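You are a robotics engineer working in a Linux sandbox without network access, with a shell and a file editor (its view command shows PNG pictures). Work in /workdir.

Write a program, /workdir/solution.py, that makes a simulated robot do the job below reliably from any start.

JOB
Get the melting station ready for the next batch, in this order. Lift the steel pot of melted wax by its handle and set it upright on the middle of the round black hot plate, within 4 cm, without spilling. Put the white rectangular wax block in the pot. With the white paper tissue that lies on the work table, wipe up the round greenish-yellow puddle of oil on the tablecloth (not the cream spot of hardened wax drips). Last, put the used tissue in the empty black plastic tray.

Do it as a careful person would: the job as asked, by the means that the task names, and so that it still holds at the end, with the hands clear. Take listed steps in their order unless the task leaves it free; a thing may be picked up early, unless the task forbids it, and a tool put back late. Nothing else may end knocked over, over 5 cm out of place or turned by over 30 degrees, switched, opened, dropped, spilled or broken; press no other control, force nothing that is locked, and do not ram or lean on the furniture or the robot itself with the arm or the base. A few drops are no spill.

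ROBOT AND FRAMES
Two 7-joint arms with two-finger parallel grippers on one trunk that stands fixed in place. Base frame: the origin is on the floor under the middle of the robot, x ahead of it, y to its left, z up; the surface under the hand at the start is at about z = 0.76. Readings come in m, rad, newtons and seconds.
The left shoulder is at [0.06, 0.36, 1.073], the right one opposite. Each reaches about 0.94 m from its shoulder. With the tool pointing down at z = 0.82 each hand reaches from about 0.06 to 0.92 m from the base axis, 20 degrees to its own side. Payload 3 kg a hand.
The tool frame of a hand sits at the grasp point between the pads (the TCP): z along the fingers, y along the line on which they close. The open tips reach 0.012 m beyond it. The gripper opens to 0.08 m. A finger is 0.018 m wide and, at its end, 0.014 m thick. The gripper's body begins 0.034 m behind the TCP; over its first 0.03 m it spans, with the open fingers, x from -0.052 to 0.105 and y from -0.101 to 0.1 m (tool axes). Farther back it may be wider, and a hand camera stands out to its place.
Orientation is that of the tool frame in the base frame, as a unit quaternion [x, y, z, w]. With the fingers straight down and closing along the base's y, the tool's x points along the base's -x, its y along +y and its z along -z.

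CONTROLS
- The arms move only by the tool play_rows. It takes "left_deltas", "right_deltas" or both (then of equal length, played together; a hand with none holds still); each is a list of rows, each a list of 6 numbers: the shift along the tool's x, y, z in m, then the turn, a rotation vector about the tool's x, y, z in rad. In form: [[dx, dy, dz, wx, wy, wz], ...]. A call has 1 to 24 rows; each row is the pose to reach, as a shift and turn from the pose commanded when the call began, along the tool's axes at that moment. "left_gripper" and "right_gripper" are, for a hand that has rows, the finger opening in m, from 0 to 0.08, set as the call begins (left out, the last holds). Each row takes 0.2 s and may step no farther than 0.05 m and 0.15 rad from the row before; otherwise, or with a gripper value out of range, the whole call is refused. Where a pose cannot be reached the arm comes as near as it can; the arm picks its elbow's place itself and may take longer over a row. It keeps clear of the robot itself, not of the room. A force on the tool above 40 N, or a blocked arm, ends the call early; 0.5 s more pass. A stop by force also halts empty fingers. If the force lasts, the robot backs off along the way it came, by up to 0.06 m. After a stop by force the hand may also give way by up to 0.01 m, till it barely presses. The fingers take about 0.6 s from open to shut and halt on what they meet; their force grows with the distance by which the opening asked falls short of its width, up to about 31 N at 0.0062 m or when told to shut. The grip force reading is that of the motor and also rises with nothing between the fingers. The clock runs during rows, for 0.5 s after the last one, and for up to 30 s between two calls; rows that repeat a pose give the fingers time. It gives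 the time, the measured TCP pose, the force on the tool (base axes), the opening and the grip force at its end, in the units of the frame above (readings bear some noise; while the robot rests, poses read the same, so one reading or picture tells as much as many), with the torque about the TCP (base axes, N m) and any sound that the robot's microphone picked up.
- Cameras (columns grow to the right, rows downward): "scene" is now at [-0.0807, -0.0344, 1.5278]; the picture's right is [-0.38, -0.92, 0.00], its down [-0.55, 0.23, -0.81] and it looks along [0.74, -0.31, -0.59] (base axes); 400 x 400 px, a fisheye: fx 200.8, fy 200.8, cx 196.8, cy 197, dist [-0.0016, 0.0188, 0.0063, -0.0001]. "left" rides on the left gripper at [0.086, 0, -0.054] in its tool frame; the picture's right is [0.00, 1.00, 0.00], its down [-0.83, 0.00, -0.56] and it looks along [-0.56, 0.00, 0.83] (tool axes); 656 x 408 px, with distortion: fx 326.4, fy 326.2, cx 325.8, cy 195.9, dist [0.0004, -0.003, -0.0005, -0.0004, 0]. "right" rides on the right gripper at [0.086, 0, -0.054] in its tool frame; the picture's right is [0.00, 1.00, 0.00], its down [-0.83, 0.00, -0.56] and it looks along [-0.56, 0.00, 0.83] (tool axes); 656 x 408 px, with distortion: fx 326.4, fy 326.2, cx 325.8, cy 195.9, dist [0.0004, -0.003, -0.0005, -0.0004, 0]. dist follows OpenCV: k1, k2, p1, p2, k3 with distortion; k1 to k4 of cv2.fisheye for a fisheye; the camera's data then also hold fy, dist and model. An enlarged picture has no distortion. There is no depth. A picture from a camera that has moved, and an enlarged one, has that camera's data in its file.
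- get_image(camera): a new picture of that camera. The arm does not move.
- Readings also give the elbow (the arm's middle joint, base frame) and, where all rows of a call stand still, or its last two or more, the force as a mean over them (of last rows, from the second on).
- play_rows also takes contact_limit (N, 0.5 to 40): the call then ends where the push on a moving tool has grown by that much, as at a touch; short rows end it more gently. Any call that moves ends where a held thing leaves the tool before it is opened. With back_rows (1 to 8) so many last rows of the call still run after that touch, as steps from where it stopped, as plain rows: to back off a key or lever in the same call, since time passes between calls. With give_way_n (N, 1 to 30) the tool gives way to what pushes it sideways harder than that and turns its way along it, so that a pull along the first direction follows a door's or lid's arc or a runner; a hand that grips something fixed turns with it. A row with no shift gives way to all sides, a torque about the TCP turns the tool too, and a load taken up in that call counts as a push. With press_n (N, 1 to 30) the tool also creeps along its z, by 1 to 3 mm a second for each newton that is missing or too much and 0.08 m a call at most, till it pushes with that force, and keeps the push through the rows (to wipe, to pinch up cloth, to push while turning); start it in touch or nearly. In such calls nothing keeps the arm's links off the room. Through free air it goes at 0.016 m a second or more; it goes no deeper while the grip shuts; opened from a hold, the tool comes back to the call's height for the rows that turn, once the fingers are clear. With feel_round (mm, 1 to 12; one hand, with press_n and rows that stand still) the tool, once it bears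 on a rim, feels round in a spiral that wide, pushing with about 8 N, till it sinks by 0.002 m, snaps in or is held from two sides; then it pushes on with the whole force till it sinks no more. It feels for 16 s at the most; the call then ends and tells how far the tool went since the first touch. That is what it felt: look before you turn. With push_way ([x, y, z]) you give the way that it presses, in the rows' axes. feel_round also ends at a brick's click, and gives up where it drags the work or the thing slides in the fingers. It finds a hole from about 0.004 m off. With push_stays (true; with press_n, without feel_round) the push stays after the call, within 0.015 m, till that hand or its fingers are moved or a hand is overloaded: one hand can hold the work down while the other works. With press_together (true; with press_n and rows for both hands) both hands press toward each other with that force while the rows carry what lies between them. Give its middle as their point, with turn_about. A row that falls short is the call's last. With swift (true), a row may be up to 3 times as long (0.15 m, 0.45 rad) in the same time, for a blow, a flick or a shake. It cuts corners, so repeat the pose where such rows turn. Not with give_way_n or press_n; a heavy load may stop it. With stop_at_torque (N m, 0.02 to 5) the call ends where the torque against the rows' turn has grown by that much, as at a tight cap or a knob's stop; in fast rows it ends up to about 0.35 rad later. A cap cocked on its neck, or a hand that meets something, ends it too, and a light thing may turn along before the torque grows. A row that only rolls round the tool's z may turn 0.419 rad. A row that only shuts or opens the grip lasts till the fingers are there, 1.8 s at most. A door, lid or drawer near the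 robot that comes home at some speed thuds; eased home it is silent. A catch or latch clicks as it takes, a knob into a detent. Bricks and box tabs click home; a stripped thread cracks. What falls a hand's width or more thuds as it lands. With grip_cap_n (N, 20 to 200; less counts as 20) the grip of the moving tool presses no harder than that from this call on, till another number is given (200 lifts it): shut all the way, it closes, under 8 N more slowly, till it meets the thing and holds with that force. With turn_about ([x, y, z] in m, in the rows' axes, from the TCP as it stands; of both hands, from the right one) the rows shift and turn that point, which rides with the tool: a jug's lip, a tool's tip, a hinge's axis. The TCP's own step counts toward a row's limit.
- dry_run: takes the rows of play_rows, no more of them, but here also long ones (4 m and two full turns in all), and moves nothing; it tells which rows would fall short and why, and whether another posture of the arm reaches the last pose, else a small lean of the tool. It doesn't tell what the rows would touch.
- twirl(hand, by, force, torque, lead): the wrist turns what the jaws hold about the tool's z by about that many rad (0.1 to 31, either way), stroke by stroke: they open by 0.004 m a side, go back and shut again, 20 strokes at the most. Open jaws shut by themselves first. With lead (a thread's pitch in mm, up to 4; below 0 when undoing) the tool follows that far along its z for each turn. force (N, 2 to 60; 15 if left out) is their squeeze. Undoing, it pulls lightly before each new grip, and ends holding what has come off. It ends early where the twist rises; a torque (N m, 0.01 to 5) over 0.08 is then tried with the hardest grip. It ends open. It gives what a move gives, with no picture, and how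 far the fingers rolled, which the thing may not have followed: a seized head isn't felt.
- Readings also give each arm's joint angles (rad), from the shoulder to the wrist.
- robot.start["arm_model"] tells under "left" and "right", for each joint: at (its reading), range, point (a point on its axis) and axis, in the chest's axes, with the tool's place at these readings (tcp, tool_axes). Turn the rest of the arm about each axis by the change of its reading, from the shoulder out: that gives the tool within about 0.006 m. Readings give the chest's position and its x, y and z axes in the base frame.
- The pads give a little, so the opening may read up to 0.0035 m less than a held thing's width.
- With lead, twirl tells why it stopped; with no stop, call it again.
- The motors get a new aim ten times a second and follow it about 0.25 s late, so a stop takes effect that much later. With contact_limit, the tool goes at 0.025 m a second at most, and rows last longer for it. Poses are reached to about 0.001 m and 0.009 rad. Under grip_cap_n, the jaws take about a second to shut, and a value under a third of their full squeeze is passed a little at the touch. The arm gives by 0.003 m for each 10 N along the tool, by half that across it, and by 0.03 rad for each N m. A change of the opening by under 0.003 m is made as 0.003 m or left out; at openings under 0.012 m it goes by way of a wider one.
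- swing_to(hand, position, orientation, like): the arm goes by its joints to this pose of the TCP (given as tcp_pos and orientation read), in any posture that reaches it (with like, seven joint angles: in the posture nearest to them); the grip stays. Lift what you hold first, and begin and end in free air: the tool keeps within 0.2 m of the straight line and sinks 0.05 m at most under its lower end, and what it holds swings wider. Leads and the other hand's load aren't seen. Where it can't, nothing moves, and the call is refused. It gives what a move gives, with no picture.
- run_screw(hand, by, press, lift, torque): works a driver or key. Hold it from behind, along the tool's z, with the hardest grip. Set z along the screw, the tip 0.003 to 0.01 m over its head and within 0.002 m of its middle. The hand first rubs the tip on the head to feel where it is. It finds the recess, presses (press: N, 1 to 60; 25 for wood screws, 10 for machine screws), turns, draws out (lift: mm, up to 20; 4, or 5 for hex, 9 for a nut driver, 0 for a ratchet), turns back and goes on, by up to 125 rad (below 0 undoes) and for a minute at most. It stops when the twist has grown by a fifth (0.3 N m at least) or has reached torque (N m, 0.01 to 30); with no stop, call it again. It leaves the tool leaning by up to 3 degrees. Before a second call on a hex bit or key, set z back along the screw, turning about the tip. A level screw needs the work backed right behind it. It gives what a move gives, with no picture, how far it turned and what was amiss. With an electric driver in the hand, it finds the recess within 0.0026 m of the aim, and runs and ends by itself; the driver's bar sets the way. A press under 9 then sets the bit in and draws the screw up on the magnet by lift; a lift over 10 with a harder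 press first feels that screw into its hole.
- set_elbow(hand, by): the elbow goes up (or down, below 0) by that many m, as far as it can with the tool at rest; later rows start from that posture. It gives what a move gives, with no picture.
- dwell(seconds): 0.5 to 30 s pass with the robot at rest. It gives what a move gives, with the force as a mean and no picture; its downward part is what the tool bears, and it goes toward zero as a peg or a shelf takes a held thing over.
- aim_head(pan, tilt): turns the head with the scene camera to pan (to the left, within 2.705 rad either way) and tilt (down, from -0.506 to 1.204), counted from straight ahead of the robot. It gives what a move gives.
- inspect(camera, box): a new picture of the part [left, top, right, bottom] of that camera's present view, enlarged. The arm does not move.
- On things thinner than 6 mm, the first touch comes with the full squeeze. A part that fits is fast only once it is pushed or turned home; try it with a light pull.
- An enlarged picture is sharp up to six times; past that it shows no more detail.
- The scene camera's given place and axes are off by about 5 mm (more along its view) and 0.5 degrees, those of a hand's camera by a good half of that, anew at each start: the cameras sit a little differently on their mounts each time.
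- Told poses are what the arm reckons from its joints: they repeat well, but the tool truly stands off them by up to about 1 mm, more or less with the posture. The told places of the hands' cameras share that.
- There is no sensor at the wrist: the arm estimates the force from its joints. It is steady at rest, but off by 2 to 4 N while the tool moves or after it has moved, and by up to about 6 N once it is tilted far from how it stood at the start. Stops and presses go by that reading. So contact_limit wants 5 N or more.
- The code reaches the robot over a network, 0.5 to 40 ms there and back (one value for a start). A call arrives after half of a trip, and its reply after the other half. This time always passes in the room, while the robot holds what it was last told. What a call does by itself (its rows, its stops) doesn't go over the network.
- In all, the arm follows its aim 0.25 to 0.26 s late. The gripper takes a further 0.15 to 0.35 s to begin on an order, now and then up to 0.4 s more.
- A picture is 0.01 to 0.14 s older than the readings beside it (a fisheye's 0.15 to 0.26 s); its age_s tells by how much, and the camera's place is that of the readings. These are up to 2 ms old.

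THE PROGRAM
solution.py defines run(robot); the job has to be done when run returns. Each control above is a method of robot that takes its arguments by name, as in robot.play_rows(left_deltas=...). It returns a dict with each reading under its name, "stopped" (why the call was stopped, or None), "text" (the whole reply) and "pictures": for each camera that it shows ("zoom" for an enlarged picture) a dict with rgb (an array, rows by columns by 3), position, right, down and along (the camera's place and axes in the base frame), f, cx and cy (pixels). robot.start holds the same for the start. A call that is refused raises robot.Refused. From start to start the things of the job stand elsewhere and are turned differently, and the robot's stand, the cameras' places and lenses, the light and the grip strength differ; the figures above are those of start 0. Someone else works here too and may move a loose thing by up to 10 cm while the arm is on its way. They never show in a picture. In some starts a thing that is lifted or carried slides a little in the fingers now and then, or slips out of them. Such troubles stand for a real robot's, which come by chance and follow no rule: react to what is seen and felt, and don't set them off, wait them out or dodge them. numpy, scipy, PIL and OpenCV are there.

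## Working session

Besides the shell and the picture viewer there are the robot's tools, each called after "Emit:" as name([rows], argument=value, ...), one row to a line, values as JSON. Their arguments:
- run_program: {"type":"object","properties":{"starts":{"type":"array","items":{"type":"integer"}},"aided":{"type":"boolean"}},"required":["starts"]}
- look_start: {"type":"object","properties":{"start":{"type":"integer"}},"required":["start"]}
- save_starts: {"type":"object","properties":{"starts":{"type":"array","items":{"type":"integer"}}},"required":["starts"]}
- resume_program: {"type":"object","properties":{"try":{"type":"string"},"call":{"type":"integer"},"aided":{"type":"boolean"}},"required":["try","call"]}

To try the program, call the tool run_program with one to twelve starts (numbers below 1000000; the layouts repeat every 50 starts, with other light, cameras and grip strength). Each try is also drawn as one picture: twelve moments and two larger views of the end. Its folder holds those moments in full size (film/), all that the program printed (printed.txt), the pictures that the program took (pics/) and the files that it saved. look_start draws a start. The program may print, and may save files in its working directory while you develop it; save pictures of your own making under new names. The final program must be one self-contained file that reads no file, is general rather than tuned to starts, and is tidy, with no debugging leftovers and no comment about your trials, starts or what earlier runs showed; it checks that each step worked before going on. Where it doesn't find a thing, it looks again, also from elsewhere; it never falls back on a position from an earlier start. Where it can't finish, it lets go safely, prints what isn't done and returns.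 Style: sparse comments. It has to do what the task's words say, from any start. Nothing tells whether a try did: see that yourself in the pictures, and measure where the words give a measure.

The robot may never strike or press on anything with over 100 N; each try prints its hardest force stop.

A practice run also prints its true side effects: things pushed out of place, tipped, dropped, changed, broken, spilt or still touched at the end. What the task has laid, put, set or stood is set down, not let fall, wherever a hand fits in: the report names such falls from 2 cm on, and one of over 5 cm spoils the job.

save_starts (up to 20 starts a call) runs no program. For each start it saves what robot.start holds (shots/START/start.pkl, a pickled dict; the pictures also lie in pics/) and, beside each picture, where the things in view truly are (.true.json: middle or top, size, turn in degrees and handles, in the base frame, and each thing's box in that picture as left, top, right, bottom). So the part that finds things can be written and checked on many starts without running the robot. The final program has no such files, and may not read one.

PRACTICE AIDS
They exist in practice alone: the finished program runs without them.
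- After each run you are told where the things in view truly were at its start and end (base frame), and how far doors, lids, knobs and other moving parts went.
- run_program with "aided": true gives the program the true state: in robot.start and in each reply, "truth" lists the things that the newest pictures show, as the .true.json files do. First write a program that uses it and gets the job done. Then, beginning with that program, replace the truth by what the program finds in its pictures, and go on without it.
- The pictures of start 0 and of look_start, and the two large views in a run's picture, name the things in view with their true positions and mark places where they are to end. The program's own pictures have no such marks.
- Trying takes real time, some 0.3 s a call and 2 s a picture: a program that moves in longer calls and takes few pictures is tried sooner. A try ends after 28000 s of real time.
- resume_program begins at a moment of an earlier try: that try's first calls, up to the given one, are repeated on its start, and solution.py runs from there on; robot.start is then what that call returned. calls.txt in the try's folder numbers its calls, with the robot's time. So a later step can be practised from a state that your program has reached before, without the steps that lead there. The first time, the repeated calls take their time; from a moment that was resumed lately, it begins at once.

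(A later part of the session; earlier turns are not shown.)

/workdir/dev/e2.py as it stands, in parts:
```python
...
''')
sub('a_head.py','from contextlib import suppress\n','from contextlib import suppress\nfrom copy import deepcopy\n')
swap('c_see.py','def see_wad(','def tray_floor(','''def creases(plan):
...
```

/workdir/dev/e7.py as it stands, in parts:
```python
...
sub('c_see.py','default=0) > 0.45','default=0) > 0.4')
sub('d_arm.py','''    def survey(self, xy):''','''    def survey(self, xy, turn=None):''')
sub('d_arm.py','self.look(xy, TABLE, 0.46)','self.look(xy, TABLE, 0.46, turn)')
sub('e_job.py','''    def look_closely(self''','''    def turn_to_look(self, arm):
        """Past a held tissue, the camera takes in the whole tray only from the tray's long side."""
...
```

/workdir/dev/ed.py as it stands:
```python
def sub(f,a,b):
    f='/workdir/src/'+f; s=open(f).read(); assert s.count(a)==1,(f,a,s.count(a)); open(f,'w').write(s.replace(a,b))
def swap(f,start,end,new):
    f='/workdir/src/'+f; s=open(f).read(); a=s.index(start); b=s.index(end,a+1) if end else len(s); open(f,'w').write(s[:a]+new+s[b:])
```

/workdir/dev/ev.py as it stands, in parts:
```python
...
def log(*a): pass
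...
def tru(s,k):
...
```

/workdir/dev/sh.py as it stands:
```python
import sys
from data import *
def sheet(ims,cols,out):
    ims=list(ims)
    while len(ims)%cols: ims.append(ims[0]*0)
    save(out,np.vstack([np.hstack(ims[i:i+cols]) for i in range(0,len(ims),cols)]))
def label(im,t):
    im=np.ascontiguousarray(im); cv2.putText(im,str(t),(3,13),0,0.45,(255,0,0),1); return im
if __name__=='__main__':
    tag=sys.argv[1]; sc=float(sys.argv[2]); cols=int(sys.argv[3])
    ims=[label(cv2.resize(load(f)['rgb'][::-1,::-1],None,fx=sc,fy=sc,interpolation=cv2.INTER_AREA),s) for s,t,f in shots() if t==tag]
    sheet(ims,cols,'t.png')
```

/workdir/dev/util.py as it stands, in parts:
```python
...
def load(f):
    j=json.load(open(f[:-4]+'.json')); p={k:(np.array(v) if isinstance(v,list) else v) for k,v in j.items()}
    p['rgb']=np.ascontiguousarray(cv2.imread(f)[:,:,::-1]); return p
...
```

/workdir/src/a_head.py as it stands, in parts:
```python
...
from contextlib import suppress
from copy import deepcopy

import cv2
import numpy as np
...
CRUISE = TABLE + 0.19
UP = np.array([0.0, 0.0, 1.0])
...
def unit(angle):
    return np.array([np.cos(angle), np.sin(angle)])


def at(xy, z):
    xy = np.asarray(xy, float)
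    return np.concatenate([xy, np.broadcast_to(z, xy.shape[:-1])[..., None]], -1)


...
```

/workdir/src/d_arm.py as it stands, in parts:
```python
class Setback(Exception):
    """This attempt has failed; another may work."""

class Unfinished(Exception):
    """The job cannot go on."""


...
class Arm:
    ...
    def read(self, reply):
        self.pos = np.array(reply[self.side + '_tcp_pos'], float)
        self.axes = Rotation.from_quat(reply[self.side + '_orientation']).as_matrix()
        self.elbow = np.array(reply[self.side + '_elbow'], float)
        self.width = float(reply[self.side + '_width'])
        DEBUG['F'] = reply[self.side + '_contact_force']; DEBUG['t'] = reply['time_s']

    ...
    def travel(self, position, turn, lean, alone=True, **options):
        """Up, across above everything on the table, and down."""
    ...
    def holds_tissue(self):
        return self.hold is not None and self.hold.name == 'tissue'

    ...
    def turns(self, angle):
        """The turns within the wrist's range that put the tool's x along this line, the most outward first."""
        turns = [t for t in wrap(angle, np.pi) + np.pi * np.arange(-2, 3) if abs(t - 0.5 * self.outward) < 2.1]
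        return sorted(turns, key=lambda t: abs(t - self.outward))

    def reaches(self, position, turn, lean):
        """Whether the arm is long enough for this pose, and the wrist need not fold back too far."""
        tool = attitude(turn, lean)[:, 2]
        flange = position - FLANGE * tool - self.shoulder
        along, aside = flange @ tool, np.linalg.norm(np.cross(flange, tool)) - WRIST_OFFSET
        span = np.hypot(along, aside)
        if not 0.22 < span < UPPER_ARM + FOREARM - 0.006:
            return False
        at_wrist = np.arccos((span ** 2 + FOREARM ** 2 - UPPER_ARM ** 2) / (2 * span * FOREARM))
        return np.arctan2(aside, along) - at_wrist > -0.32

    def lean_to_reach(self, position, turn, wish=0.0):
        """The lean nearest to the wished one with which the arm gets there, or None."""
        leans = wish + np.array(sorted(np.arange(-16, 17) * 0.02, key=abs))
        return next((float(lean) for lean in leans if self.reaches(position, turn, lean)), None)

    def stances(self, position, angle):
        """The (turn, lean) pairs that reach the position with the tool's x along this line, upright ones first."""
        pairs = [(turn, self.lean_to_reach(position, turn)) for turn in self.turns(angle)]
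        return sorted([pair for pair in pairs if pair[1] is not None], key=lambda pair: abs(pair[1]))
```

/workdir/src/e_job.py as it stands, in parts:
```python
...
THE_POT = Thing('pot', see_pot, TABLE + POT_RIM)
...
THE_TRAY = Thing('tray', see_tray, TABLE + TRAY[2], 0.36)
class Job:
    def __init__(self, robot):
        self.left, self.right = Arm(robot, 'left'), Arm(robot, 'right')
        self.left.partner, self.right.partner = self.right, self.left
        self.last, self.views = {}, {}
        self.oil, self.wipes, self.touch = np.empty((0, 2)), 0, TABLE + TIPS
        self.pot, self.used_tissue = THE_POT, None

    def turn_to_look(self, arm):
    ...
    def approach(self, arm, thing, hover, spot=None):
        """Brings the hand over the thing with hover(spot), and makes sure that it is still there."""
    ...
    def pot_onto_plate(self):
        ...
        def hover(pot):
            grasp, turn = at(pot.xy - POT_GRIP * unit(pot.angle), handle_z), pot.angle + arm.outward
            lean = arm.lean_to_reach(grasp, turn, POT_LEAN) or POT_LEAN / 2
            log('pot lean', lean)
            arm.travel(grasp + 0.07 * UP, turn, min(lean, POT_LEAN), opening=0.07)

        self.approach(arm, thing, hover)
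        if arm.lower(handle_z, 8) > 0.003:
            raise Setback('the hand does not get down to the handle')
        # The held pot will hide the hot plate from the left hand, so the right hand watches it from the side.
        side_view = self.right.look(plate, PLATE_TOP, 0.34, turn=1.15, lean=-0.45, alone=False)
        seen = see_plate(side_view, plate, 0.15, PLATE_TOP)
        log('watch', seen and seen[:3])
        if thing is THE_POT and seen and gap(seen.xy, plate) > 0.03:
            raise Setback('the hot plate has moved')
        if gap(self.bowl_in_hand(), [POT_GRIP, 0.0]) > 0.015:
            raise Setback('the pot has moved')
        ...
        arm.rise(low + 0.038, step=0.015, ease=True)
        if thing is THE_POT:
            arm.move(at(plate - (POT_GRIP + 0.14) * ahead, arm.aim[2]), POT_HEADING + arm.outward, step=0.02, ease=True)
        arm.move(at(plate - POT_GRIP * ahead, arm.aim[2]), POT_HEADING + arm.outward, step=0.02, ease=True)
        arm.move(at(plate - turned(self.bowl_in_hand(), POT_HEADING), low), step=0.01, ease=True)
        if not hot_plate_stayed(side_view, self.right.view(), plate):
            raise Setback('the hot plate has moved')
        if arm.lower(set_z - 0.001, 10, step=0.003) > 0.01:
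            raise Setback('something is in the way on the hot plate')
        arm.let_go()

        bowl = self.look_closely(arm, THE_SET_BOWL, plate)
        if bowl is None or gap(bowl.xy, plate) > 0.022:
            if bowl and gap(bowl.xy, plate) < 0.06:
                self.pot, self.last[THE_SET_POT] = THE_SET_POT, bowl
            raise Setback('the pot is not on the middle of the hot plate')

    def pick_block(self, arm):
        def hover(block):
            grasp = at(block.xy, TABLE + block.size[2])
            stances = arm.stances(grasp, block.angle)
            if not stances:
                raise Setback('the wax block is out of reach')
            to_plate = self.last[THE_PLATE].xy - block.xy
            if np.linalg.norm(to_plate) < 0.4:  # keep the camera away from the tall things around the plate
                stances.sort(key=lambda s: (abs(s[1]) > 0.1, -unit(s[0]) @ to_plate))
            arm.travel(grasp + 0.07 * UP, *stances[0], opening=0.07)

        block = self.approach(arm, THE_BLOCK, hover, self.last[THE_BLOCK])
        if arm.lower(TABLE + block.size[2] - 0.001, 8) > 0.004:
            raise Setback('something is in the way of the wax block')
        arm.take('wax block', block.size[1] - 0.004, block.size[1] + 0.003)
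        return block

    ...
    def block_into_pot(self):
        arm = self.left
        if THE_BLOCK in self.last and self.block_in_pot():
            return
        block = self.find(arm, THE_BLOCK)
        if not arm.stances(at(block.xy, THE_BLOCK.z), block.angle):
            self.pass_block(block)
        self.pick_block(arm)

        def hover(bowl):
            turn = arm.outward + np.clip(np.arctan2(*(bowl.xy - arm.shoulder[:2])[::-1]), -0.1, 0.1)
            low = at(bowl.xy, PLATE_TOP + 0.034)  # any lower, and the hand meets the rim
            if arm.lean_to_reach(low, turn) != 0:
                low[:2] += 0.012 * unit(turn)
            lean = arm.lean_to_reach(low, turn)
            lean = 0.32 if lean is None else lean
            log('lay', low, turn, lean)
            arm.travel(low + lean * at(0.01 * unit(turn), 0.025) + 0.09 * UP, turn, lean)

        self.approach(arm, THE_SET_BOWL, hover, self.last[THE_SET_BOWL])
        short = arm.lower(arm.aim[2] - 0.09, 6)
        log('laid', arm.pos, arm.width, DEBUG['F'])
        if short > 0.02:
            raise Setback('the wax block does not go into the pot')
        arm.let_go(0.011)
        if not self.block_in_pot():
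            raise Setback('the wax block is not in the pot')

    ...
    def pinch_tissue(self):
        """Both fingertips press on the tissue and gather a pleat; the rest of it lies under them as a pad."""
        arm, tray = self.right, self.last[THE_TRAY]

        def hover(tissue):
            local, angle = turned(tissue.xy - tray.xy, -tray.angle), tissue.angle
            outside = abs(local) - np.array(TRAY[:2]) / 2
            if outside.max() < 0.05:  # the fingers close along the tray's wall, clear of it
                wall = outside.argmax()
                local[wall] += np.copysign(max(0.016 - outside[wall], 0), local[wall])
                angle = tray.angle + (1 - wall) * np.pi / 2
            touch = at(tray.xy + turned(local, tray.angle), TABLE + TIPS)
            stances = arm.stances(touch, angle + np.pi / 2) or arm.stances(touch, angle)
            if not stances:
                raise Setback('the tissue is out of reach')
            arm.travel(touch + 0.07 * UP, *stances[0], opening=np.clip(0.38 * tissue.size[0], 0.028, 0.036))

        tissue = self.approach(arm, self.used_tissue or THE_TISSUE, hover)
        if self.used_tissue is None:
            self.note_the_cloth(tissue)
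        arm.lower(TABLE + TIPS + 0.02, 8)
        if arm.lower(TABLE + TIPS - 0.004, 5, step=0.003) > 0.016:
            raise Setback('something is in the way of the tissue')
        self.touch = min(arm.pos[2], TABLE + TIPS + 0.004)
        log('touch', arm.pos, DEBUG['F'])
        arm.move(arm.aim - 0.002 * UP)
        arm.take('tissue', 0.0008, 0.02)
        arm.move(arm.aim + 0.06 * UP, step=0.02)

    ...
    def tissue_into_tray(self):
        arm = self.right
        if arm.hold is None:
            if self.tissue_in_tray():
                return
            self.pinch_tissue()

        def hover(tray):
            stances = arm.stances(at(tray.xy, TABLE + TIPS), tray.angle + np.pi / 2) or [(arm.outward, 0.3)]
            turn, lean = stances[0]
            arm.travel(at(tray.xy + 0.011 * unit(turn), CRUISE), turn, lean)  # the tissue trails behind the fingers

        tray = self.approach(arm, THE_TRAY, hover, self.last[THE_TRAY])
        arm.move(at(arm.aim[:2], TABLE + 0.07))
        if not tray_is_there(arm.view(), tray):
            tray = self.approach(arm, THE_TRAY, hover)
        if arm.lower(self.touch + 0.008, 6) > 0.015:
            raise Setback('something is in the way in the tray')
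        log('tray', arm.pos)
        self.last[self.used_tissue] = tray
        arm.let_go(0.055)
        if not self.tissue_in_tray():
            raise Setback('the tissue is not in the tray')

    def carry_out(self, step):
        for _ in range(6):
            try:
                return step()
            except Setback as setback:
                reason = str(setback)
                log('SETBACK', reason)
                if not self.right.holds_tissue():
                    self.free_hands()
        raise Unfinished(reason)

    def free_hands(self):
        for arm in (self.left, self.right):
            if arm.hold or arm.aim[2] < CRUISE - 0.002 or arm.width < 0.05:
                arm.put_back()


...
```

Emit:
resume_program(try="026_start158", call=120)

```text
start 158: the program ran to its end; ended at 213 s after 8 calls; force stops 0; side effects: tissue is still touched; picture: runs/028_start158/film.png
truly, at the start (base frame, m): melting pot middle [0.48, 0.04, 0.792], turned -90.0 degrees; hot plate top [0.78, 0.16, 0.832], turned -90.0 degrees; wax block middle [0.296, 0.043, 0.769], turned 83.0 degrees; paper tissue middle [0.631, -0.163, 0.767], its own corners [[0.635, -0.114, 0.766], [0.631, -0.114, 0.766], [0.631, -0.114, 0.767], [0.635, -0.114, 0.767]], 29% lying open; black plastic tray middle [0.351, -0.354, 0.772], turned 6.0 degrees; plastic beaker middle [0.718, -0.005, 0.816], turned -132.0 degrees; fringed coaster middle [0.668, -0.384, 0.762], turned -90.0 degrees; power strip switch middle [0.569, 0.313, 0.79], turned to 12.0 degrees (shut -12.0, open 12.0); heat dial middle [0.736, 0.1, 0.782], turned to 0.0 degrees (shut 0.0, open 180.0); hot plate cord middle [0.588, 0.257, 0.749]; hot plate plug middle [0.65, 0.313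, 0.79], turned -90.0 degrees; power strip middle [0.613, 0.313, 0.774], turned -90.0 degrees; empty tealight tin middle [0.725, 0.356, 0.868], turned -93.0 degrees; empty tealight tin middle [0.713, 0.352, 0.847], turned -74.0 degrees; empty tealight tin middle [0.751, 0.345, 0.872], turned -80.0 degrees; wood slice coaster middle [0.714, -0.001, 0.765], turned -50.0 degrees
truly, at the end (base frame, m): melting pot middle [0.732, 0.154, 0.864], turned -80.0 degrees; hot plate top [0.78, 0.16, 0.832], turned -90.0 degrees; paper tissue middle [0.354, -0.358, 0.79], its own corners [[0.371, -0.364, 0.778], [0.356, -0.366, 0.784], [0.352, -0.352, 0.789], [0.352, -0.357, 0.788]], 6% lying open; black plastic tray middle [0.351, -0.354, 0.772], turned 6.0 degrees; fringed coaster middle [0.668, -0.384, 0.762], turned -90.0 degrees; empty tealight tin middle [0.699, 0.428, 0.87], turned -107.0 degrees; power strip switch middle [0.569, 0.313, 0.79], turned to 12.0 degrees (shut -12.0, open 12.0); empty tealight tin middle [0.725, 0.356, 0.868], turned -93.0 degrees; empty tealight tin middle [0.7, 0.396, 0.855], turned -90.0 degrees; empty tealight tin middle [0.713, 0.352, 0.847], turned -74.0 degrees; empty tealight tin middle [0.703, 0.372, 0.84], turned -91.0 degrees; empty tealight tin middle [0.751, 0.345, 0.872], turned -80.0 degrees; hot plate plug middle [0.65, 0.313, 0.79], turned -90.0 degrees; empty tealight tin middle [0.718, 0.433, 0.857], turned -103.0 degrees; empty tealight tin middle [0.736, 0.402, 0.86], turned 172.0 degrees; power strip middle [0.613, 0.313, 0.774], turned -90.0 degrees
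truly, parts that move: power strip switch turns from -12 (shut) to 12 (open) degrees: 12 at the start, 12 to 12 on the way, 12 at the end; heat dial turns from 0 (shut) to 180 (open) degrees: 0 at the start, 0 to 0 on the way, 0 at the end
[]
[ 0.3507 -0.3457  0.8295] [0.785, -0.155, -0.911, 3.033, -0.539, 0.236, -1.278] [1.1, 0.5, 0.7]
[ 0.3502 -0.3465  0.8199] 1.68 -0.0 [0.864, -0.089, -0.956, 3.035, -0.426, 0.175, -1.353] [ 0.124  -0.3889  1.3921]
[ 0.3513 -0.3465  0.8099] 1.68 -0.0 [1.365, -0.035, -1.414, 3.032, -0.314, 0.124, -1.424] [ 0.14   -0.3739  1.389 ]
[ 0.3508 -0.3463  0.8092] 1.68 -0.0 [1.424, -0.026, -1.456, 3.033, -0.262, 0.117, -1.459] [ 0.141  -0.37    1.3889]
[ 0.3507 -0.3464  0.8083] 1.69 0.0 [1.587, -0.024, -1.616, 3.033, -0.257, 0.113, -1.463] [ 0.1431 -0.37    1.3889]
```

```bash
cd /workdir/dev; grep -c 'class Bump' ../src/d_arm.py; cat > e8.py <<'EOF'
from ed import *
sub('d_arm.py','''class Unfinished(''','''class Bump(Setback):
    """The hand was stopped on its way down."""


class Unfinished(''')
sub('d_arm.py','0.22 < span','0.235 < span')
sub('d_arm.py','"""Whether the arm is long enough for this pose, and the wrist need not fold back too far."""','"""Whether the arm is long enough for this pose, and neither elbow nor wrist need fold too far."""')
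for m in ("the hand does not get down to the handle","something is in the way on the hot plate","something is in the way of the wax block","the wax block does not go into the pot","something is in the way of the tissue","something is in the way in the tray"):
    sub('e_job.py',f"Setback('{m}')",f"Bump('{m}')")
sub('e_job.py',"arm.travel(grasp + 0.07 * UP, *stances[0], opening=0.07)","arm.travel(grasp + 0.07 * UP, *stances[self.bumps % len(stances)], opening=0.07)")
sub('e_job.py',"        self.pot, self.used_tissue = THE_POT, None\n","        self.pot, self.used_tissue, self.bumps = THE_POT, None, 0\n")
swap('e_job.py',"        def hover(tray):","        tray = self.approach(arm, THE_TRAY, hover, self.last","""        def hover(tray):
            ways = []
            for along, turn in product((0, 0.02, -0.02, 0.04, -0.04), arm.turns(tray.angle + np.pi / 2)):
                xy = tray.xy + along * unit(tray.angle) + 0.011 * unit(turn)  # the tissue trails behind the fingers
                lean = arm.lean_to_reach(at(xy, self.touch), turn)
                if lean is not None:
                    ways.append((abs(lean) + 2 * abs(along), xy, turn, lean))
            if not ways:
                raise Setback('the tray is out of reach')
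            _, xy, turn, lean = sorted(ways, key=lambda way: way[0])[2 * self.bumps % len(ways)]
            log('tray way', xy - tray.xy, turn, lean)
            arm.travel(at(xy, CRUISE), turn, lean)

""")
sub('a_head.py','from copy import deepcopy\n','from copy import deepcopy\nfrom itertools import product\n')
swap('e_job.py',"    def carry_out(self, step):","    def free_hands(self)",'''    def carry_out(self, step):
        self.bumps = 0
        for attempts_left in reversed(range(6)):
            try:
                return step()
            except Setback as setback:
                log('SETBACK', setback)
                self.bumps += isinstance(setback, Bump)
                if not attempts_left or self.bumps == 3:
                    raise Unfinished(setback) from setback
                if not self.right.holds_tissue():
                    self.free_hands()

''')
EOF
python e8.py; cat > rc.py <<'EOF'
from ev import *
from itertools import product
import pickle
exec(open('/workdir/src/d_arm.py').read())
class R: start=pickle.load(open(sorted(glob.glob('/workdir/shots/*/start.pkl'))[0],'rb'))
r,l=Arm(R,'right'),Arm(R,'left')
for y in (-0.55,-0.45,-0.36,-0.28,-0.2):
    row=[]
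    for x in (0.30,0.32,0.34,0.36,0.38,0.7,0.76):
        ok=0;mx=0
        for a in np.arange(0,np.pi,np.pi/10):
            ls=[r.lean_to_reach(at(np.array([x,y])+k*unit(a)+0.011*unit(t),0.7745),t) for k,t in product((0,0.02,-0.02,0.04,-0.04),r.turns(a+np.pi/2))]
            ls=[abs(v) for v in ls if v is not None]; ok+=bool(ls); mx=max(mx,min(ls,default=0))
        row.append(f'{x}:{ok}/{mx:.2f}')
    print(y,*row)
for y in (0.0,0.1,0.2,0.25):
    print('pot',y,[[l.lean_to_reach(at(np.array([x,y])-0.105*unit(a),0.8175),a+l.outward,0.62) for a in (-0.2,0.2)] for x in (0.44,0.48,0.53,0.58)])
T=[tru(s,'tray')[0] for s in range(30)]; print(np.min(T,0),np.max(T,0))
EOF
python rc.py 2>&1 | sed -E 's/(0\.[0-9]{2})[0-9]+/\1/g'
```

```text
0
-0.55 0.3:10/0.04 0.32:10/0.00 0.34:10/0.00 0.36:10/0.00 0.38:10/0.00 0.7:10/0.00 0.76:10/0.00
-0.45 0.3:10/0.32 0.32:10/0.16 0.34:10/0.04 0.36:10/0.00 0.38:10/0.00 0.7:10/0.00 0.76:10/0.00
-0.36 0.3:7/0.32 0.32:10/0.20 0.34:10/0.08 0.36:10/0.00 0.38:10/0.00 0.7:10/0.00 0.76:10/0.00
-0.28 0.3:10/0.32 0.32:10/0.12 0.34:10/0.00 0.36:10/0.00 0.38:10/0.00 0.7:10/0.00 0.76:10/0.00
-0.2 0.3:10/0.02 0.32:10/0.00 0.34:10/0.00 0.36:10/0.00 0.38:10/0.00 0.7:10/0.00 0.76:10/0.00
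pot 0.0 [[0.62, 0.62], [0.62, 0.62], [0.62, 0.62], [0.62, 0.62]]
pot 0.1 [[0.36, 0.62], [0.54, 0.62], [0.56, 0.62], [0.6, 0.62]]
pot 0.2 [[None, None], [None, 0.45], [0.45, 0.62], [0.5, 0.62]]
pot 0.25 [[None, None], [None, None], [0.44, 0.6], [0.48, 0.62]]
[ 0.35 -0.48] [ 0.62 -0.22]
```

```bash
cd /workdir; python dev/build.py dev; wc -l solution.py src/*; python -c "import solution"; cat dev/build.py
```

```text
990 lines
  990 solution.py
   73 src/a_head.py
  111 src/b_view.py
  239 src/c_see.py
  192 src/d_arm.py
  366 src/e_job.py
 1971 total
import sys,re
mode=sys.argv[1] if len(sys.argv)>1 else 'dev'
parts=[open(f'/workdir/src/{f}.py').read() for f in ('a_head','b_view','c_see','d_arm','e_job')]
if mode=='final':
    s=''.join(l for l in ''.join(parts).splitlines(True) if not re.match(r'\s*(log\(|DEBUG)',l))
    assert 'DEBUG' not in s and ' log(' not in s
else:
    parts.insert(1,'''DEBUG = {}
def fmt(x):
    if isinstance(x, dict): return '{' + ' '.join(f'{k}={fmt(v)}' for k, v in x.items() if k != 'F') + '}'
    if isinstance(x, (list, tuple, np.ndarray)): return '(' + ' '.join(fmt(v) for v in x) + ')'
    return f'{x:.4f}'.rstrip('0') if isinstance(x, (float, np.floating)) else str(x)
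def log(*a):
    open('log.txt', 'a').write(' '.join(fmt(x) for x in a) + '\\n')


''')
    s=''.join(parts)
    for extra in sys.argv[2:]: s+='\n\n'+open(extra).read()
compile(s,'s','exec'); open('/workdir/solution.py','w').write(s); print(len(s.splitlines()),'lines')
```

```bash
cd /workdir; cat src/a_head.py src/b_view.py src/c_see.py
```

```text
"""Pot onto the hot plate, wax block into the pot, oil wiped up, tissue into the tray."""
from collections import namedtuple
from contextlib import suppress
from copy import deepcopy
from itertools import product

import cv2
import numpy as np
from scipy import ndimage
from scipy.spatial.transform import Rotation

TABLE = 0.76
CRUISE = TABLE + 0.19
UP = np.array([0.0, 0.0, 1.0])
PARK = {'left': (0.5, 0.32, 1.12), 'right': (0.48, -0.55, 1.12)}
LOOKOUTS = {'left': [(0.78, 0.12), (0.47, -0.05), (0.62, -0.2), (0.4, -0.22), (0.5, 0.2), (0.88, 0.2)],
            'right': [(0.6, -0.2), (0.5, -0.4), (0.72, -0.05), (0.4, -0.28), (0.7, -0.42), (0.45, 0.0)]}

UPPER_ARM, FOREARM, WRIST_OFFSET, FLANGE = 0.3266, 0.3928, 0.088, 0.207

# The hand, in its tool frame.
DOWN = np.diag([-1.0, 1.0, -1.0])
CAMERA, CAMERA_SLANT = np.array([0.086, 0.0, -0.054]), 0.595
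TIPS = 0.012
FINGER = [[(-0.002, 0.014), (0.016, 0.014), (0.016, -0.008), (-0.002, -0.008)],
          [(0.003, -0.008), (0.016, 0.002), (0.046, -0.036), (0.022, -0.036)]]
HELD_TISSUE = [(x, y, z) for x in (-0.03, 0.03) for y in (-0.055, 0.055) for z in (0.0, 0.04)]

# The things: length, width and height; the pot's heights count from its foot.
PLATE_TOP, PLATE_RADIUS = TABLE + 0.072, 0.045
POT_RIM, POT_WAX, POT_HANDLE, POT_RADIUS = 0.064, 0.016, 0.0575, 0.059
BLOCK, BLOCK_ON_SIDE = (0.050, 0.036, 0.018), (0.050, 0.018, 0.036)
TISSUE = (0.094, 0.043, 0.007)
TRAY = (0.200, 0.085, 0.024)

# Held at this distance from its middle and with this lean, the pot stays level: the handle's end bears on the hand.
POT_GRIP, POT_LEAN, POT_HEADING = 0.105, 0.62, 0.2

Spot = namedtuple('Spot', 'xy angle score size', defaults=[0.0, 1.0, None])  # a score of 1 or more is sure
LIKELY = 0.78


def unit(angle):
    return np.array([np.cos(angle), np.sin(angle)])


def at(xy, z):
    xy = np.asarray(xy, float)
    return np.concatenate([xy, np.broadcast_to(z, xy.shape[:-1])[..., None]], -1)


def turned(points, angle):
    c, s = np.cos(angle), np.sin(angle)
    x, y = points[..., 0], points[..., 1]
    return np.stack([c * x - s * y, s * x + c * y], -1)


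def wrap(angle, period=2 * np.pi):
    return (angle + period / 2) % period - period / 2


def gap(a, b):
    return float(np.linalg.norm(np.asarray(a) - np.asarray(b)))


def ramp(value, zero, one):
    return np.clip((value - zero) / (one - zero), 0, 1)


def lattice(*axes):
    return np.stack(np.meshgrid(*axes, indexing='ij'), -1)


class View:
    """A hand camera's picture, less what the given solids (each a list of corners) hide."""

    def __init__(self, picture, solids, white=None):
        self.rgb = np.asarray(picture['rgb'], np.float32)
        self.eye = np.array(picture['position'], float)
        self.axes = np.array([picture[k] for k in ('right', 'down', 'along')], float)
        self.focal = np.array([picture['f'], picture.get('fy', picture['f'])])
        self.middle = np.array([picture['cx'], picture['cy']])
        self.dist = picture.get('dist', [0.0] * 5)
        self.clear = np.ones(self.rgb.shape[:2], np.uint8)
        for corners in solids:
            self.hide(corners)
        self.white = self.cloth_colour() if white is None else white

    def hide(self, corners):
        cv2.fillConvexPoly(self.clear, cv2.convexHull(self.pixels(corners).astype(np.int32)), 0)

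    def without(self, box, margin):
        """A copy in which this box on the table is hidden too."""
        view = deepcopy(self)
        outline = box.xy + turned(lattice([-1, 1], [-1, 1]).reshape(4, 2) * (np.array(box.size[:2]) / 2 + margin), box.angle)
        view.hide(np.concatenate([at(outline, TABLE), at(outline, TABLE + box.size[2])]))
        return view

    def cloth_colour(self):
        colours = cv2.GaussianBlur(self.rgb, (0, 0), 1.5)[self.clear > 0]
        unclipped = colours[colours.max(1) < 250]
        level = unclipped.mean(1)
        return np.median(unclipped[level >= np.percentile(level, 75)], 0)

    def pixels(self, points):
        local = (points - self.eye) @ self.axes.T
        ab = local[..., :2] / np.maximum(local[..., 2:], 1e-3)
        a, b = ab[..., 0], ab[..., 1]
        k1, k2, p1, p2, k3 = self.dist
        r2 = np.minimum(a * a + b * b, 2.0)
        bent = ab * (1 + r2 * (k1 + r2 * (k2 + r2 * k3)))[..., None]
        skew = np.stack([2 * p1 * a * b + p2 * (r2 + 2 * a * a), p1 * (r2 + 2 * b * b) + 2 * p2 * a * b], -1)
        return self.middle + self.focal * (bent + skew * (r2 < 2.0)[..., None])


class Plan:
    """A view redrawn as a map of the level plane at height z, in log colours against the cloth's."""

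    def __init__(self, view, centre, half, z, cell):
        n = int(np.ceil(half / cell))
        steps = np.arange(-n, n + 1) * cell
        self.cell, self.xy = cell, np.asarray(centre) + lattice(steps, steps)
        uv = view.pixels(at(self.xy, z)).astype(np.float32)
        blur = max(0.3, 0.4 * cell * view.focal[0] / (view.eye[2] - z))
        rgb = cv2.remap(cv2.GaussianBlur(view.rgb, (0, 0), blur), uv, None, cv2.INTER_LINEAR,
                        borderMode=cv2.BORDER_REPLICATE)
        self.seen = cv2.remap(view.clear, uv, None, cv2.INTER_NEAREST) > 0
        red, green, blue = np.moveaxis(np.log((rgb + 6) / (view.white + 6)), -1, 0)
        self.light = (red + green + blue) / 3
        self.warm = red - blue
        self.green = green - (red + blue) / 2 - 0.25 * self.warm  # shadows leave this unchanged

    def smooth(self, field, sigma):
        return ndimage.gaussian_filter(field, sigma / self.cell)

    def slope(self, field, sigma):
        """The gradient per millimetre, as x + iy."""
        dx, dy = np.gradient(self.smooth(field, sigma), self.cell * 1000)
        return (dx + 1j * dy) * ndimage.binary_erosion(self.seen, iterations=2)

    def grain(self, sigma, faint):
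        """Edge strength from 0 to 1, with twice the angle of the edge's normal as its phase."""
        slopes = self.slope(self.light, sigma), 2 * self.slope(self.green, 1.5 * sigma)
        square = self.smooth(sum(s * s for s in slopes), sigma)
        power = self.smooth(sum(abs(s) ** 2 for s in slopes), sigma)
        return square / (power + faint * np.sqrt(power) + 1e-9)

    def take(self, field, xy):
        index = np.moveaxis((xy - self.xy[0, 0]) / self.cell, -1, 0)
        return ndimage.map_coordinates(field, index, order=1)

    def sweep(self, field, points):
        """The field's mean over the points, for every place of their origin."""
        index = np.round(points.reshape(-1, 2) / self.cell).astype(int)
        n = abs(index).max()
        kernel = np.zeros((2 * n + 1, 2 * n + 1), np.float32)
        np.add.at(kernel, tuple((index + n).T), 1 / len(index))
        return cv2.filter2D(field.astype(np.float32), -1, kernel, borderType=cv2.BORDER_CONSTANT)

    def best(self, score, centre, reach):
        score = np.where(np.linalg.norm(self.xy - centre, axis=-1) <= reach, score, -1)
        index = np.unravel_index(score.argmax(), score.shape)
        return float(score[index]), self.xy[index]


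def polish(score, xy, angle, shift, turn):
    """Climbs to the best of score(xy, angle) on ever finer grids."""
    moves = lattice(*[np.linspace(-1, 1, 5)] * 3).reshape(-1, 3)
    for scale in (1, 0.5, 0.25, 0.1):
        places = xy + moves[:, None, :2] * shift * scale
        angles = angle + moves[:, 2:] * turn * scale
        scores = score(places, angles)
        xy, angle = places[scores.argmax(), 0], angles[scores.argmax(), 0]
    return xy, float(angle)


def ring(radius, count=60):
    return radius * unit(np.arange(count) * 2 * np.pi / count).T


def patch(length, width, step):
    return lattice(*[np.linspace(-s / 2, s / 2, max(2, int(s / step))) for s in (length, width)]).reshape(-1, 2)


def outline(length, width):
    """Points along the two long and the two short sides of a rectangle."""
    t = np.linspace(-0.42, 0.42, 15)
    return np.array([np.c_[t * length, t * 0 + k * width / 2] for k in (-1, 1)] +
                    [np.c_[t * 0 + k * length / 2, t * width] for k in (-1, 1)])


def fit_rectangle(view, centre, reach, size, fill, sure):
    """The top of a box of this size on the table: the clearest outline that is filled as fill(plan) asks."""
    length, width, height = size
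    sides, phases = outline(length, width), np.array([-1, -1, 1, 1])
    inside = patch(length - 0.012, width - 0.012, 0.004)
    sigma = max(0.001, width / 40)

    plan = Plan(view, centre, reach + 0.6 * length, TABLE + height, max(0.002, width / 25))
    grain, filled = plan.grain(sigma + 0.0005, 0.012), fill(plan) * plan.seen
    found = []
    for angle in np.arange(0, np.pi, np.pi / 36):
        across = (grain * np.exp(-2j * angle)).real
        edges = np.array([plan.sweep(across * k, turned(side, angle)) for side, k in zip(sides, phases)])
        score = (2 * edges.mean(0) + edges.min(0)) / 3 * plan.sweep(filled, turned(inside, angle))
        found.append((*plan.best(score, centre, reach), angle))
    score, xy, angle = max(found, key=lambda f: f[0])
    DEBUG[f'w{width}'] = score / sure
    if score < LIKELY * sure:
        return None

    plan = Plan(view, xy, length, TABLE + height, 0.001)
    grain = plan.grain(sigma, 0.08)

    def clarity(places, angles):
        edges = plan.take(grain, places + turned(sides.reshape(-1, 2), angles))
        return ((edges * np.exp(-2j * angles)).real * np.repeat(phases, sides.shape[1])).mean(1)

    return Spot(*polish(clarity, xy, angle, 0.003, 0.06), score / sure, size)


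def plain(plan):
    return ramp(abs(plan.slope(plan.light, 0.001)), 0.05, 0.02)


def see_block(view, centre, reach, z):
    def fill(plan):
        green = plan.smooth(plan.green, 0.002)
        return (plain(plan) * ramp(green, 0.008, 0.022) * ramp(green, 0.075, 0.055) * ramp(plan.light, -1.2, -0.9)
                * ramp(plan.warm + 0.35 * np.minimum(plan.light, 0), 0.14, 0.08))
    return (fit_rectangle(view, centre, reach, BLOCK, fill, 0.45)
            or fit_rectangle(view, centre, reach, BLOCK_ON_SIDE, fill, 0.5))


def see_tissue(view, centre, reach, z):
    def fill(plan):
        return plain(plan) * ramp(abs(plan.smooth(plan.green, 0.002)), 0.04, 0.02) * ramp(plan.light, -0.9, -0.6)
    return fit_rectangle(view, centre, reach, TISSUE, fill, 0.42)


def see_tray(view, centre, reach, z):
    return fit_rectangle(view, centre, reach, TRAY, lambda plan: ramp(plan.light, -0.45, -0.8), 0.5)


def fit_dark_disc(plan, centre, reach, radius, fill, sure):
    """Where a circle of this radius best runs from dark inside to bright outside."""
    slope = plan.slope(plan.light, 0.0012)
    slope /= abs(slope) + 0.08
    outward = ring(1.0)
    rises = (ndimage.shift(slope.real * x + slope.imag * y, -np.round(np.array([x, y]) * radius / plan.cell), order=0)
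             for x, y in outward)
    score, xy = plan.best(fill * sum(rises) / len(outward), centre, reach)
    DEBUG['disc'] = score / sure

    def rim(places, angles):
        return (plan.take(slope, places + radius * outward) * (outward @ [1, -1j])).real.mean(1)

    return Spot(*polish(rim, xy, 0.0, 0.002, 0.0), score / sure) if score > LIKELY * sure else None


def see_plate(view, centre, reach, z):
    plan = Plan(view, centre, reach + 0.06, z, 0.0015)
    black = ramp(plan.light, -0.4, -0.7) * ramp(abs(plan.smooth(plan.warm, 0.003)), 0.4, 0.25) * plan.seen
    return fit_dark_disc(plan, centre, reach, PLATE_RADIUS, plan.sweep(black, patch(0.055, 0.055, 0.004)), 0.46)


def see_bowl(view, centre, reach, z):
    """The middle of the pot's rim: found by the wax, placed by the rim."""
    plan = Plan(view, centre, reach + 0.05, z - POT_RIM + POT_WAX, 0.002)
    wax = (plan.smooth(plan.warm, 0.002) > 0.45) & (plan.smooth(plan.green, 0.002) > 0.06) & plan.seen
    share, xy = plan.best(plan.smooth(wax.astype(float), 0.025), centre, reach)
    DEBUG['wax'] = share
    return fit_dark_disc(Plan(view, xy, 0.11, z, 0.001), xy, 0.035, POT_RADIUS, 1.0, 0.26) if share > 0.25 else None


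def see_pot(view, centre, reach, z):
    """The bowl's middle, and the heading that points away from the wire handle."""
    bowl = see_bowl(view, centre, reach, z)
    if bowl is None:
        return None
    low, high = Plan(view, bowl.xy, 0.19, z - POT_RIM + POT_HANDLE, 0.001), Plan(view, bowl.xy, 0.09, z, 0.001)
    wire_grain, rim_grain, seen = low.grain(0.0007, 0.025), high.grain(0.0007, 0.1), low.seen.astype(float)
    back = np.linspace(0.073, 0.17, 36)
    spread = np.interp(back, [0.07, 0.14], [0.0158, 0.0115])
    wires = np.array([np.c_[-back, k * spread + edge] for k in (-1, 1) for edge in (-0.0017, 0.0017, -0.007, 0.007)])
    round_part = np.concatenate([np.linspace(-1, 1, 20), np.pi + np.linspace(-1, 1, 20)])
    rims = np.concatenate([r * unit(round_part).T for r in (POT_RADIUS, POT_RADIUS + 0.008)])

    def handle(places, angles):
        points = places[:, None] + turned(wires, angles[:, None])
        edges = -(low.take(wire_grain, points) * np.exp(-2j * angles[:, None])).real
        edges = edges.sum(-1) / np.maximum(low.take(seen, points).sum(-1), 14)
        each = edges.reshape(-1, 2, 4) @ [0.5, 0.5, -0.25, -0.25]  # a wire's two edges, and none beside it
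        return (each.mean(1) + each.min(1)) / 2

    def whole(places, angles):
        edges = high.take(rim_grain, places + turned(rims, angles)) * np.exp(-2j * (angles + np.tile(round_part, 2)))
        return handle(places, angles) + edges.real.mean(1)

    angles, aside = lattice(np.arange(-1.25, 1.25, 0.012), np.arange(-0.0075, 0.008, 0.0015)).reshape(-1, 2).T
    places = bowl.xy + aside[:, None] * unit(angles + np.pi / 2).T
    scores = handle(places[:, None], angles[:, None]) / 0.22
    best = scores.argmax()
    DEBUG['second'] = scores[abs(wrap(angles - angles[best])) > 0.15].max()
    if scores[best] < 1:
        return Spot(bowl.xy, 0.0, LIKELY)
    return Spot(*polish(whole, places[best], angles[best], 0.003, 0.03), scores[best])


def hot_plate_stayed(before, after, plate):
    """Whether two views from one place show the same on the near side of the hot plate's body."""
    toward = np.arctan2(*(before.eye[:2] - plate)[::-1])
    angle, z = np.moveaxis(lattice(toward + np.linspace(-1.2, 1.2, 90), np.linspace(TABLE, PLATE_TOP - 0.02, 40)), -1, 0)
    wall = at(plate + 0.07 * np.stack([np.cos(angle), np.sin(angle)], -1), z)
    details = []
    for view in (before, after):
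        light = np.log(view.rgb.mean(-1) + 20)
        detail = ndimage.gaussian_filter(light, 1.2) - ndimage.gaussian_filter(light, 5)
        details.append(cv2.remap(detail, view.pixels(wall).astype(np.float32), None, cv2.INTER_LINEAR).ravel())
    log('stayed', np.corrcoef(*details)[0, 1])
    return not np.corrcoef(*details)[0, 1] < 0.33


def block_lies_in(view, bowl):
    plan = Plan(view, bowl, 0.05, PLATE_TOP + 0.022, 0.001)
    pale = plan.seen & (plan.light > -0.9) & (plan.warm < 0.4) & (np.linalg.norm(plan.xy - bowl, axis=-1) < 0.045)
    DEBUG['pale'] = ndimage.binary_opening(pale, iterations=4).sum()
    return ndimage.binary_opening(pale, iterations=4).sum() > 400


def blobs(mask):
    """Each connected part of the mask, as an index."""
    labels, _ = ndimage.label(mask)
    return [tuple(index + side.start for index, side in zip(np.nonzero(labels[box] == i), box))
            for i, box in enumerate(ndimage.find_objects(labels), 1)]


def tints(plan):
    """How much greener and yellower than the cloth around it each point is, in light or shade."""
    fields = plan.green, plan.warm + 0.28 * plan.light
    cloth = plan.seen & (plan.light > -1.0)
    return [plan.smooth(field, 0.0012) - (np.median(field[cloth]) if cloth.any() else 0) for field in fields]


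def see_puddle(view, centre, reach, z):
    """A round yellow-green patch that darkens the cloth; wax drips are as light as the cloth and less green."""
    plan = Plan(view, centre, reach + 0.06, z, 0.001)
    green, yellow = tints(plan)
    cloth = plan.seen & (plan.light > -1.0) & (abs(yellow) < 0.05) & (abs(green) < 0.02)
    oil = plan.seen & (plan.light > -1.2) & (yellow > 0.015) & (plan.warm < 0.55) & (green > 0.028) & (green < 0.11)
    for blob in sorted(blobs(ndimage.binary_opening(oil, iterations=4)), key=lambda b: -len(b[0])):
        xy, area = plan.xy[blob].mean(0), len(blob[0]) * plan.cell ** 2
        distance = np.linalg.norm(plan.xy - xy, axis=-1)
        radius = distance[blob].max()
        if not (0.0007 < area < 0.012 and area > 1.2 * radius ** 2 and gap(xy, centre) < reach):
            continue
        around = (distance > radius + 0.005) & (distance < radius + 0.02)
        score = cloth[around].mean() / 0.45
        DEBUG.setdefault('p', []).append((area * 1e4, area / radius ** 2, score, np.median(plan.light[blob]) - np.median(plan.light[around & cloth]) if score > 0.1 else 0, np.median(green[blob]) / np.median(yellow[blob])))
        if (score > LIKELY and np.median(green[blob]) > 0.2 * np.median(yellow[blob])
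                and np.median(plan.light[blob]) < np.median(plan.light[around & cloth]) - 0.06):
            return Spot(xy, 0.0, score)
    return None


def oily_points(plan, centre, reach):
    """Where even a thin film of oil shows."""
    green, yellow = tints(plan)
    oil = plan.seen & (plan.light > -1.2) & (yellow > 0.012) & (plan.warm < 0.55) & (green > 0.012) & (green < 0.11)
    oil &= np.linalg.norm(plan.xy - centre, axis=-1) < reach
    films = [blob for blob in blobs(ndimage.binary_opening(oil))
             if len(blob[0]) >= 12 and np.median(yellow[blob]) > 0.025 and np.median(green[blob]) > 0.015]
    DEBUG['films'] = [(len(b[0]), *plan.xy[b].mean(0), np.median(yellow[b]), np.median(green[b])) for b in films]
    return np.concatenate([np.empty((0, 2)), *(plan.xy[blob] for blob in films)])


def creases(plan):
    """Crisp dark lines without colour; the cloth's print is green, and shadows are soft."""
    green, yellow = tints(plan)
    coloured = ndimage.binary_opening((green > 0.024) | ((yellow > 0.13) & (plan.light > -0.6)))
    depth = plan.smooth(plan.light, 0.003) - plan.smooth(plan.light, 0.0009)
    return (depth > 0.026) & ~ndimage.binary_dilation(coloured | ~plan.seen, iterations=4)


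def see_wad(view, centre, reach, z, earlier):
    """Crumpled paper: a cluster of creases amid the cloth, where the earlier views show none."""
    plan, *before = (Plan(v, centre, reach + 0.06, z, 0.001) for v in (view, *earlier))
    old = np.array([creases(p) for p in before])
    clutter = plan.smooth(old.sum(0) / np.maximum(sum(p.seen for p in before), 1), 0.008) > 0.1
    new = creases(plan) & ~ndimage.binary_dilation(old.any(0), iterations=3)
    new &= ~ndimage.binary_dilation(clutter, iterations=12)
    found = []
    for blob in blobs(ndimage.binary_dilation(new, iterations=6)):
        points = plan.xy[blob][new[blob]]
        if len(points) < 130 * LIKELY or gap(points.mean(0), centre) > reach:
            continue
        xy, (spreads, axes) = points.mean(0), np.linalg.eigh(np.cov(points.T))
        width, length = np.sqrt(10 * spreads)
        around = plan.seen & (abs(np.linalg.norm(plan.xy - xy, axis=-1) - length / 2 - 0.015) < 0.008)
        DEBUG.setdefault('size', []).append((len(points), length, width, (plan.light[around] > -1.0).mean()))
        if length < 0.13 and width > 0.008 and (plan.light[around] > -1.0).sum() > 0.75 * around.sum():
            found.append(Spot(xy, float(np.arctan2(*axes[::-1, 1])), len(points) / 130, (length, width)))
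    return max(found, key=lambda spot: spot.score / (0.05 + gap(spot.xy, centre)), default=None)


def tray_is_there(view, tray):
    """Whether the sides of the tray that are in view are still darker inside than outside."""
    plan = Plan(view, tray.xy, 0.14, TABLE + TRAY[2], 0.002)
    inner, outer = (tray.xy + turned(outline(TRAY[0] + more, TRAY[1] + more), tray.angle) for more in (-0.016, 0.036))
    steps, seen = plan.take(plan.light, outer) - plan.take(plan.light, inner), plan.take(plan.seen * 1.0, outer) > 0.5
    steps = [np.median(step[ok]) for step, ok in zip(steps, seen) if ok.sum() > 3]
    log('tray there', steps)
    return min(steps, default=0) > 0.4


def tissue_lies_in(view, tray):
    """Whether the tray's floor shows crisp edges; its sheen is smooth."""
    plan = Plan(view, tray.xy, 0.1, TABLE + 0.008, 0.001)
    slope = plan.take(plan.slope(plan.light, 0.0008), tray.xy + turned(patch(0.16, 0.056, 0.001), tray.angle))
    DEBUG['wad'] = (abs((slope * np.exp(-1j * tray.angle)).real) > 0.07).sum()
    return (abs((slope * np.exp(-1j * tray.angle)).real) > 0.07).sum() > 50
```

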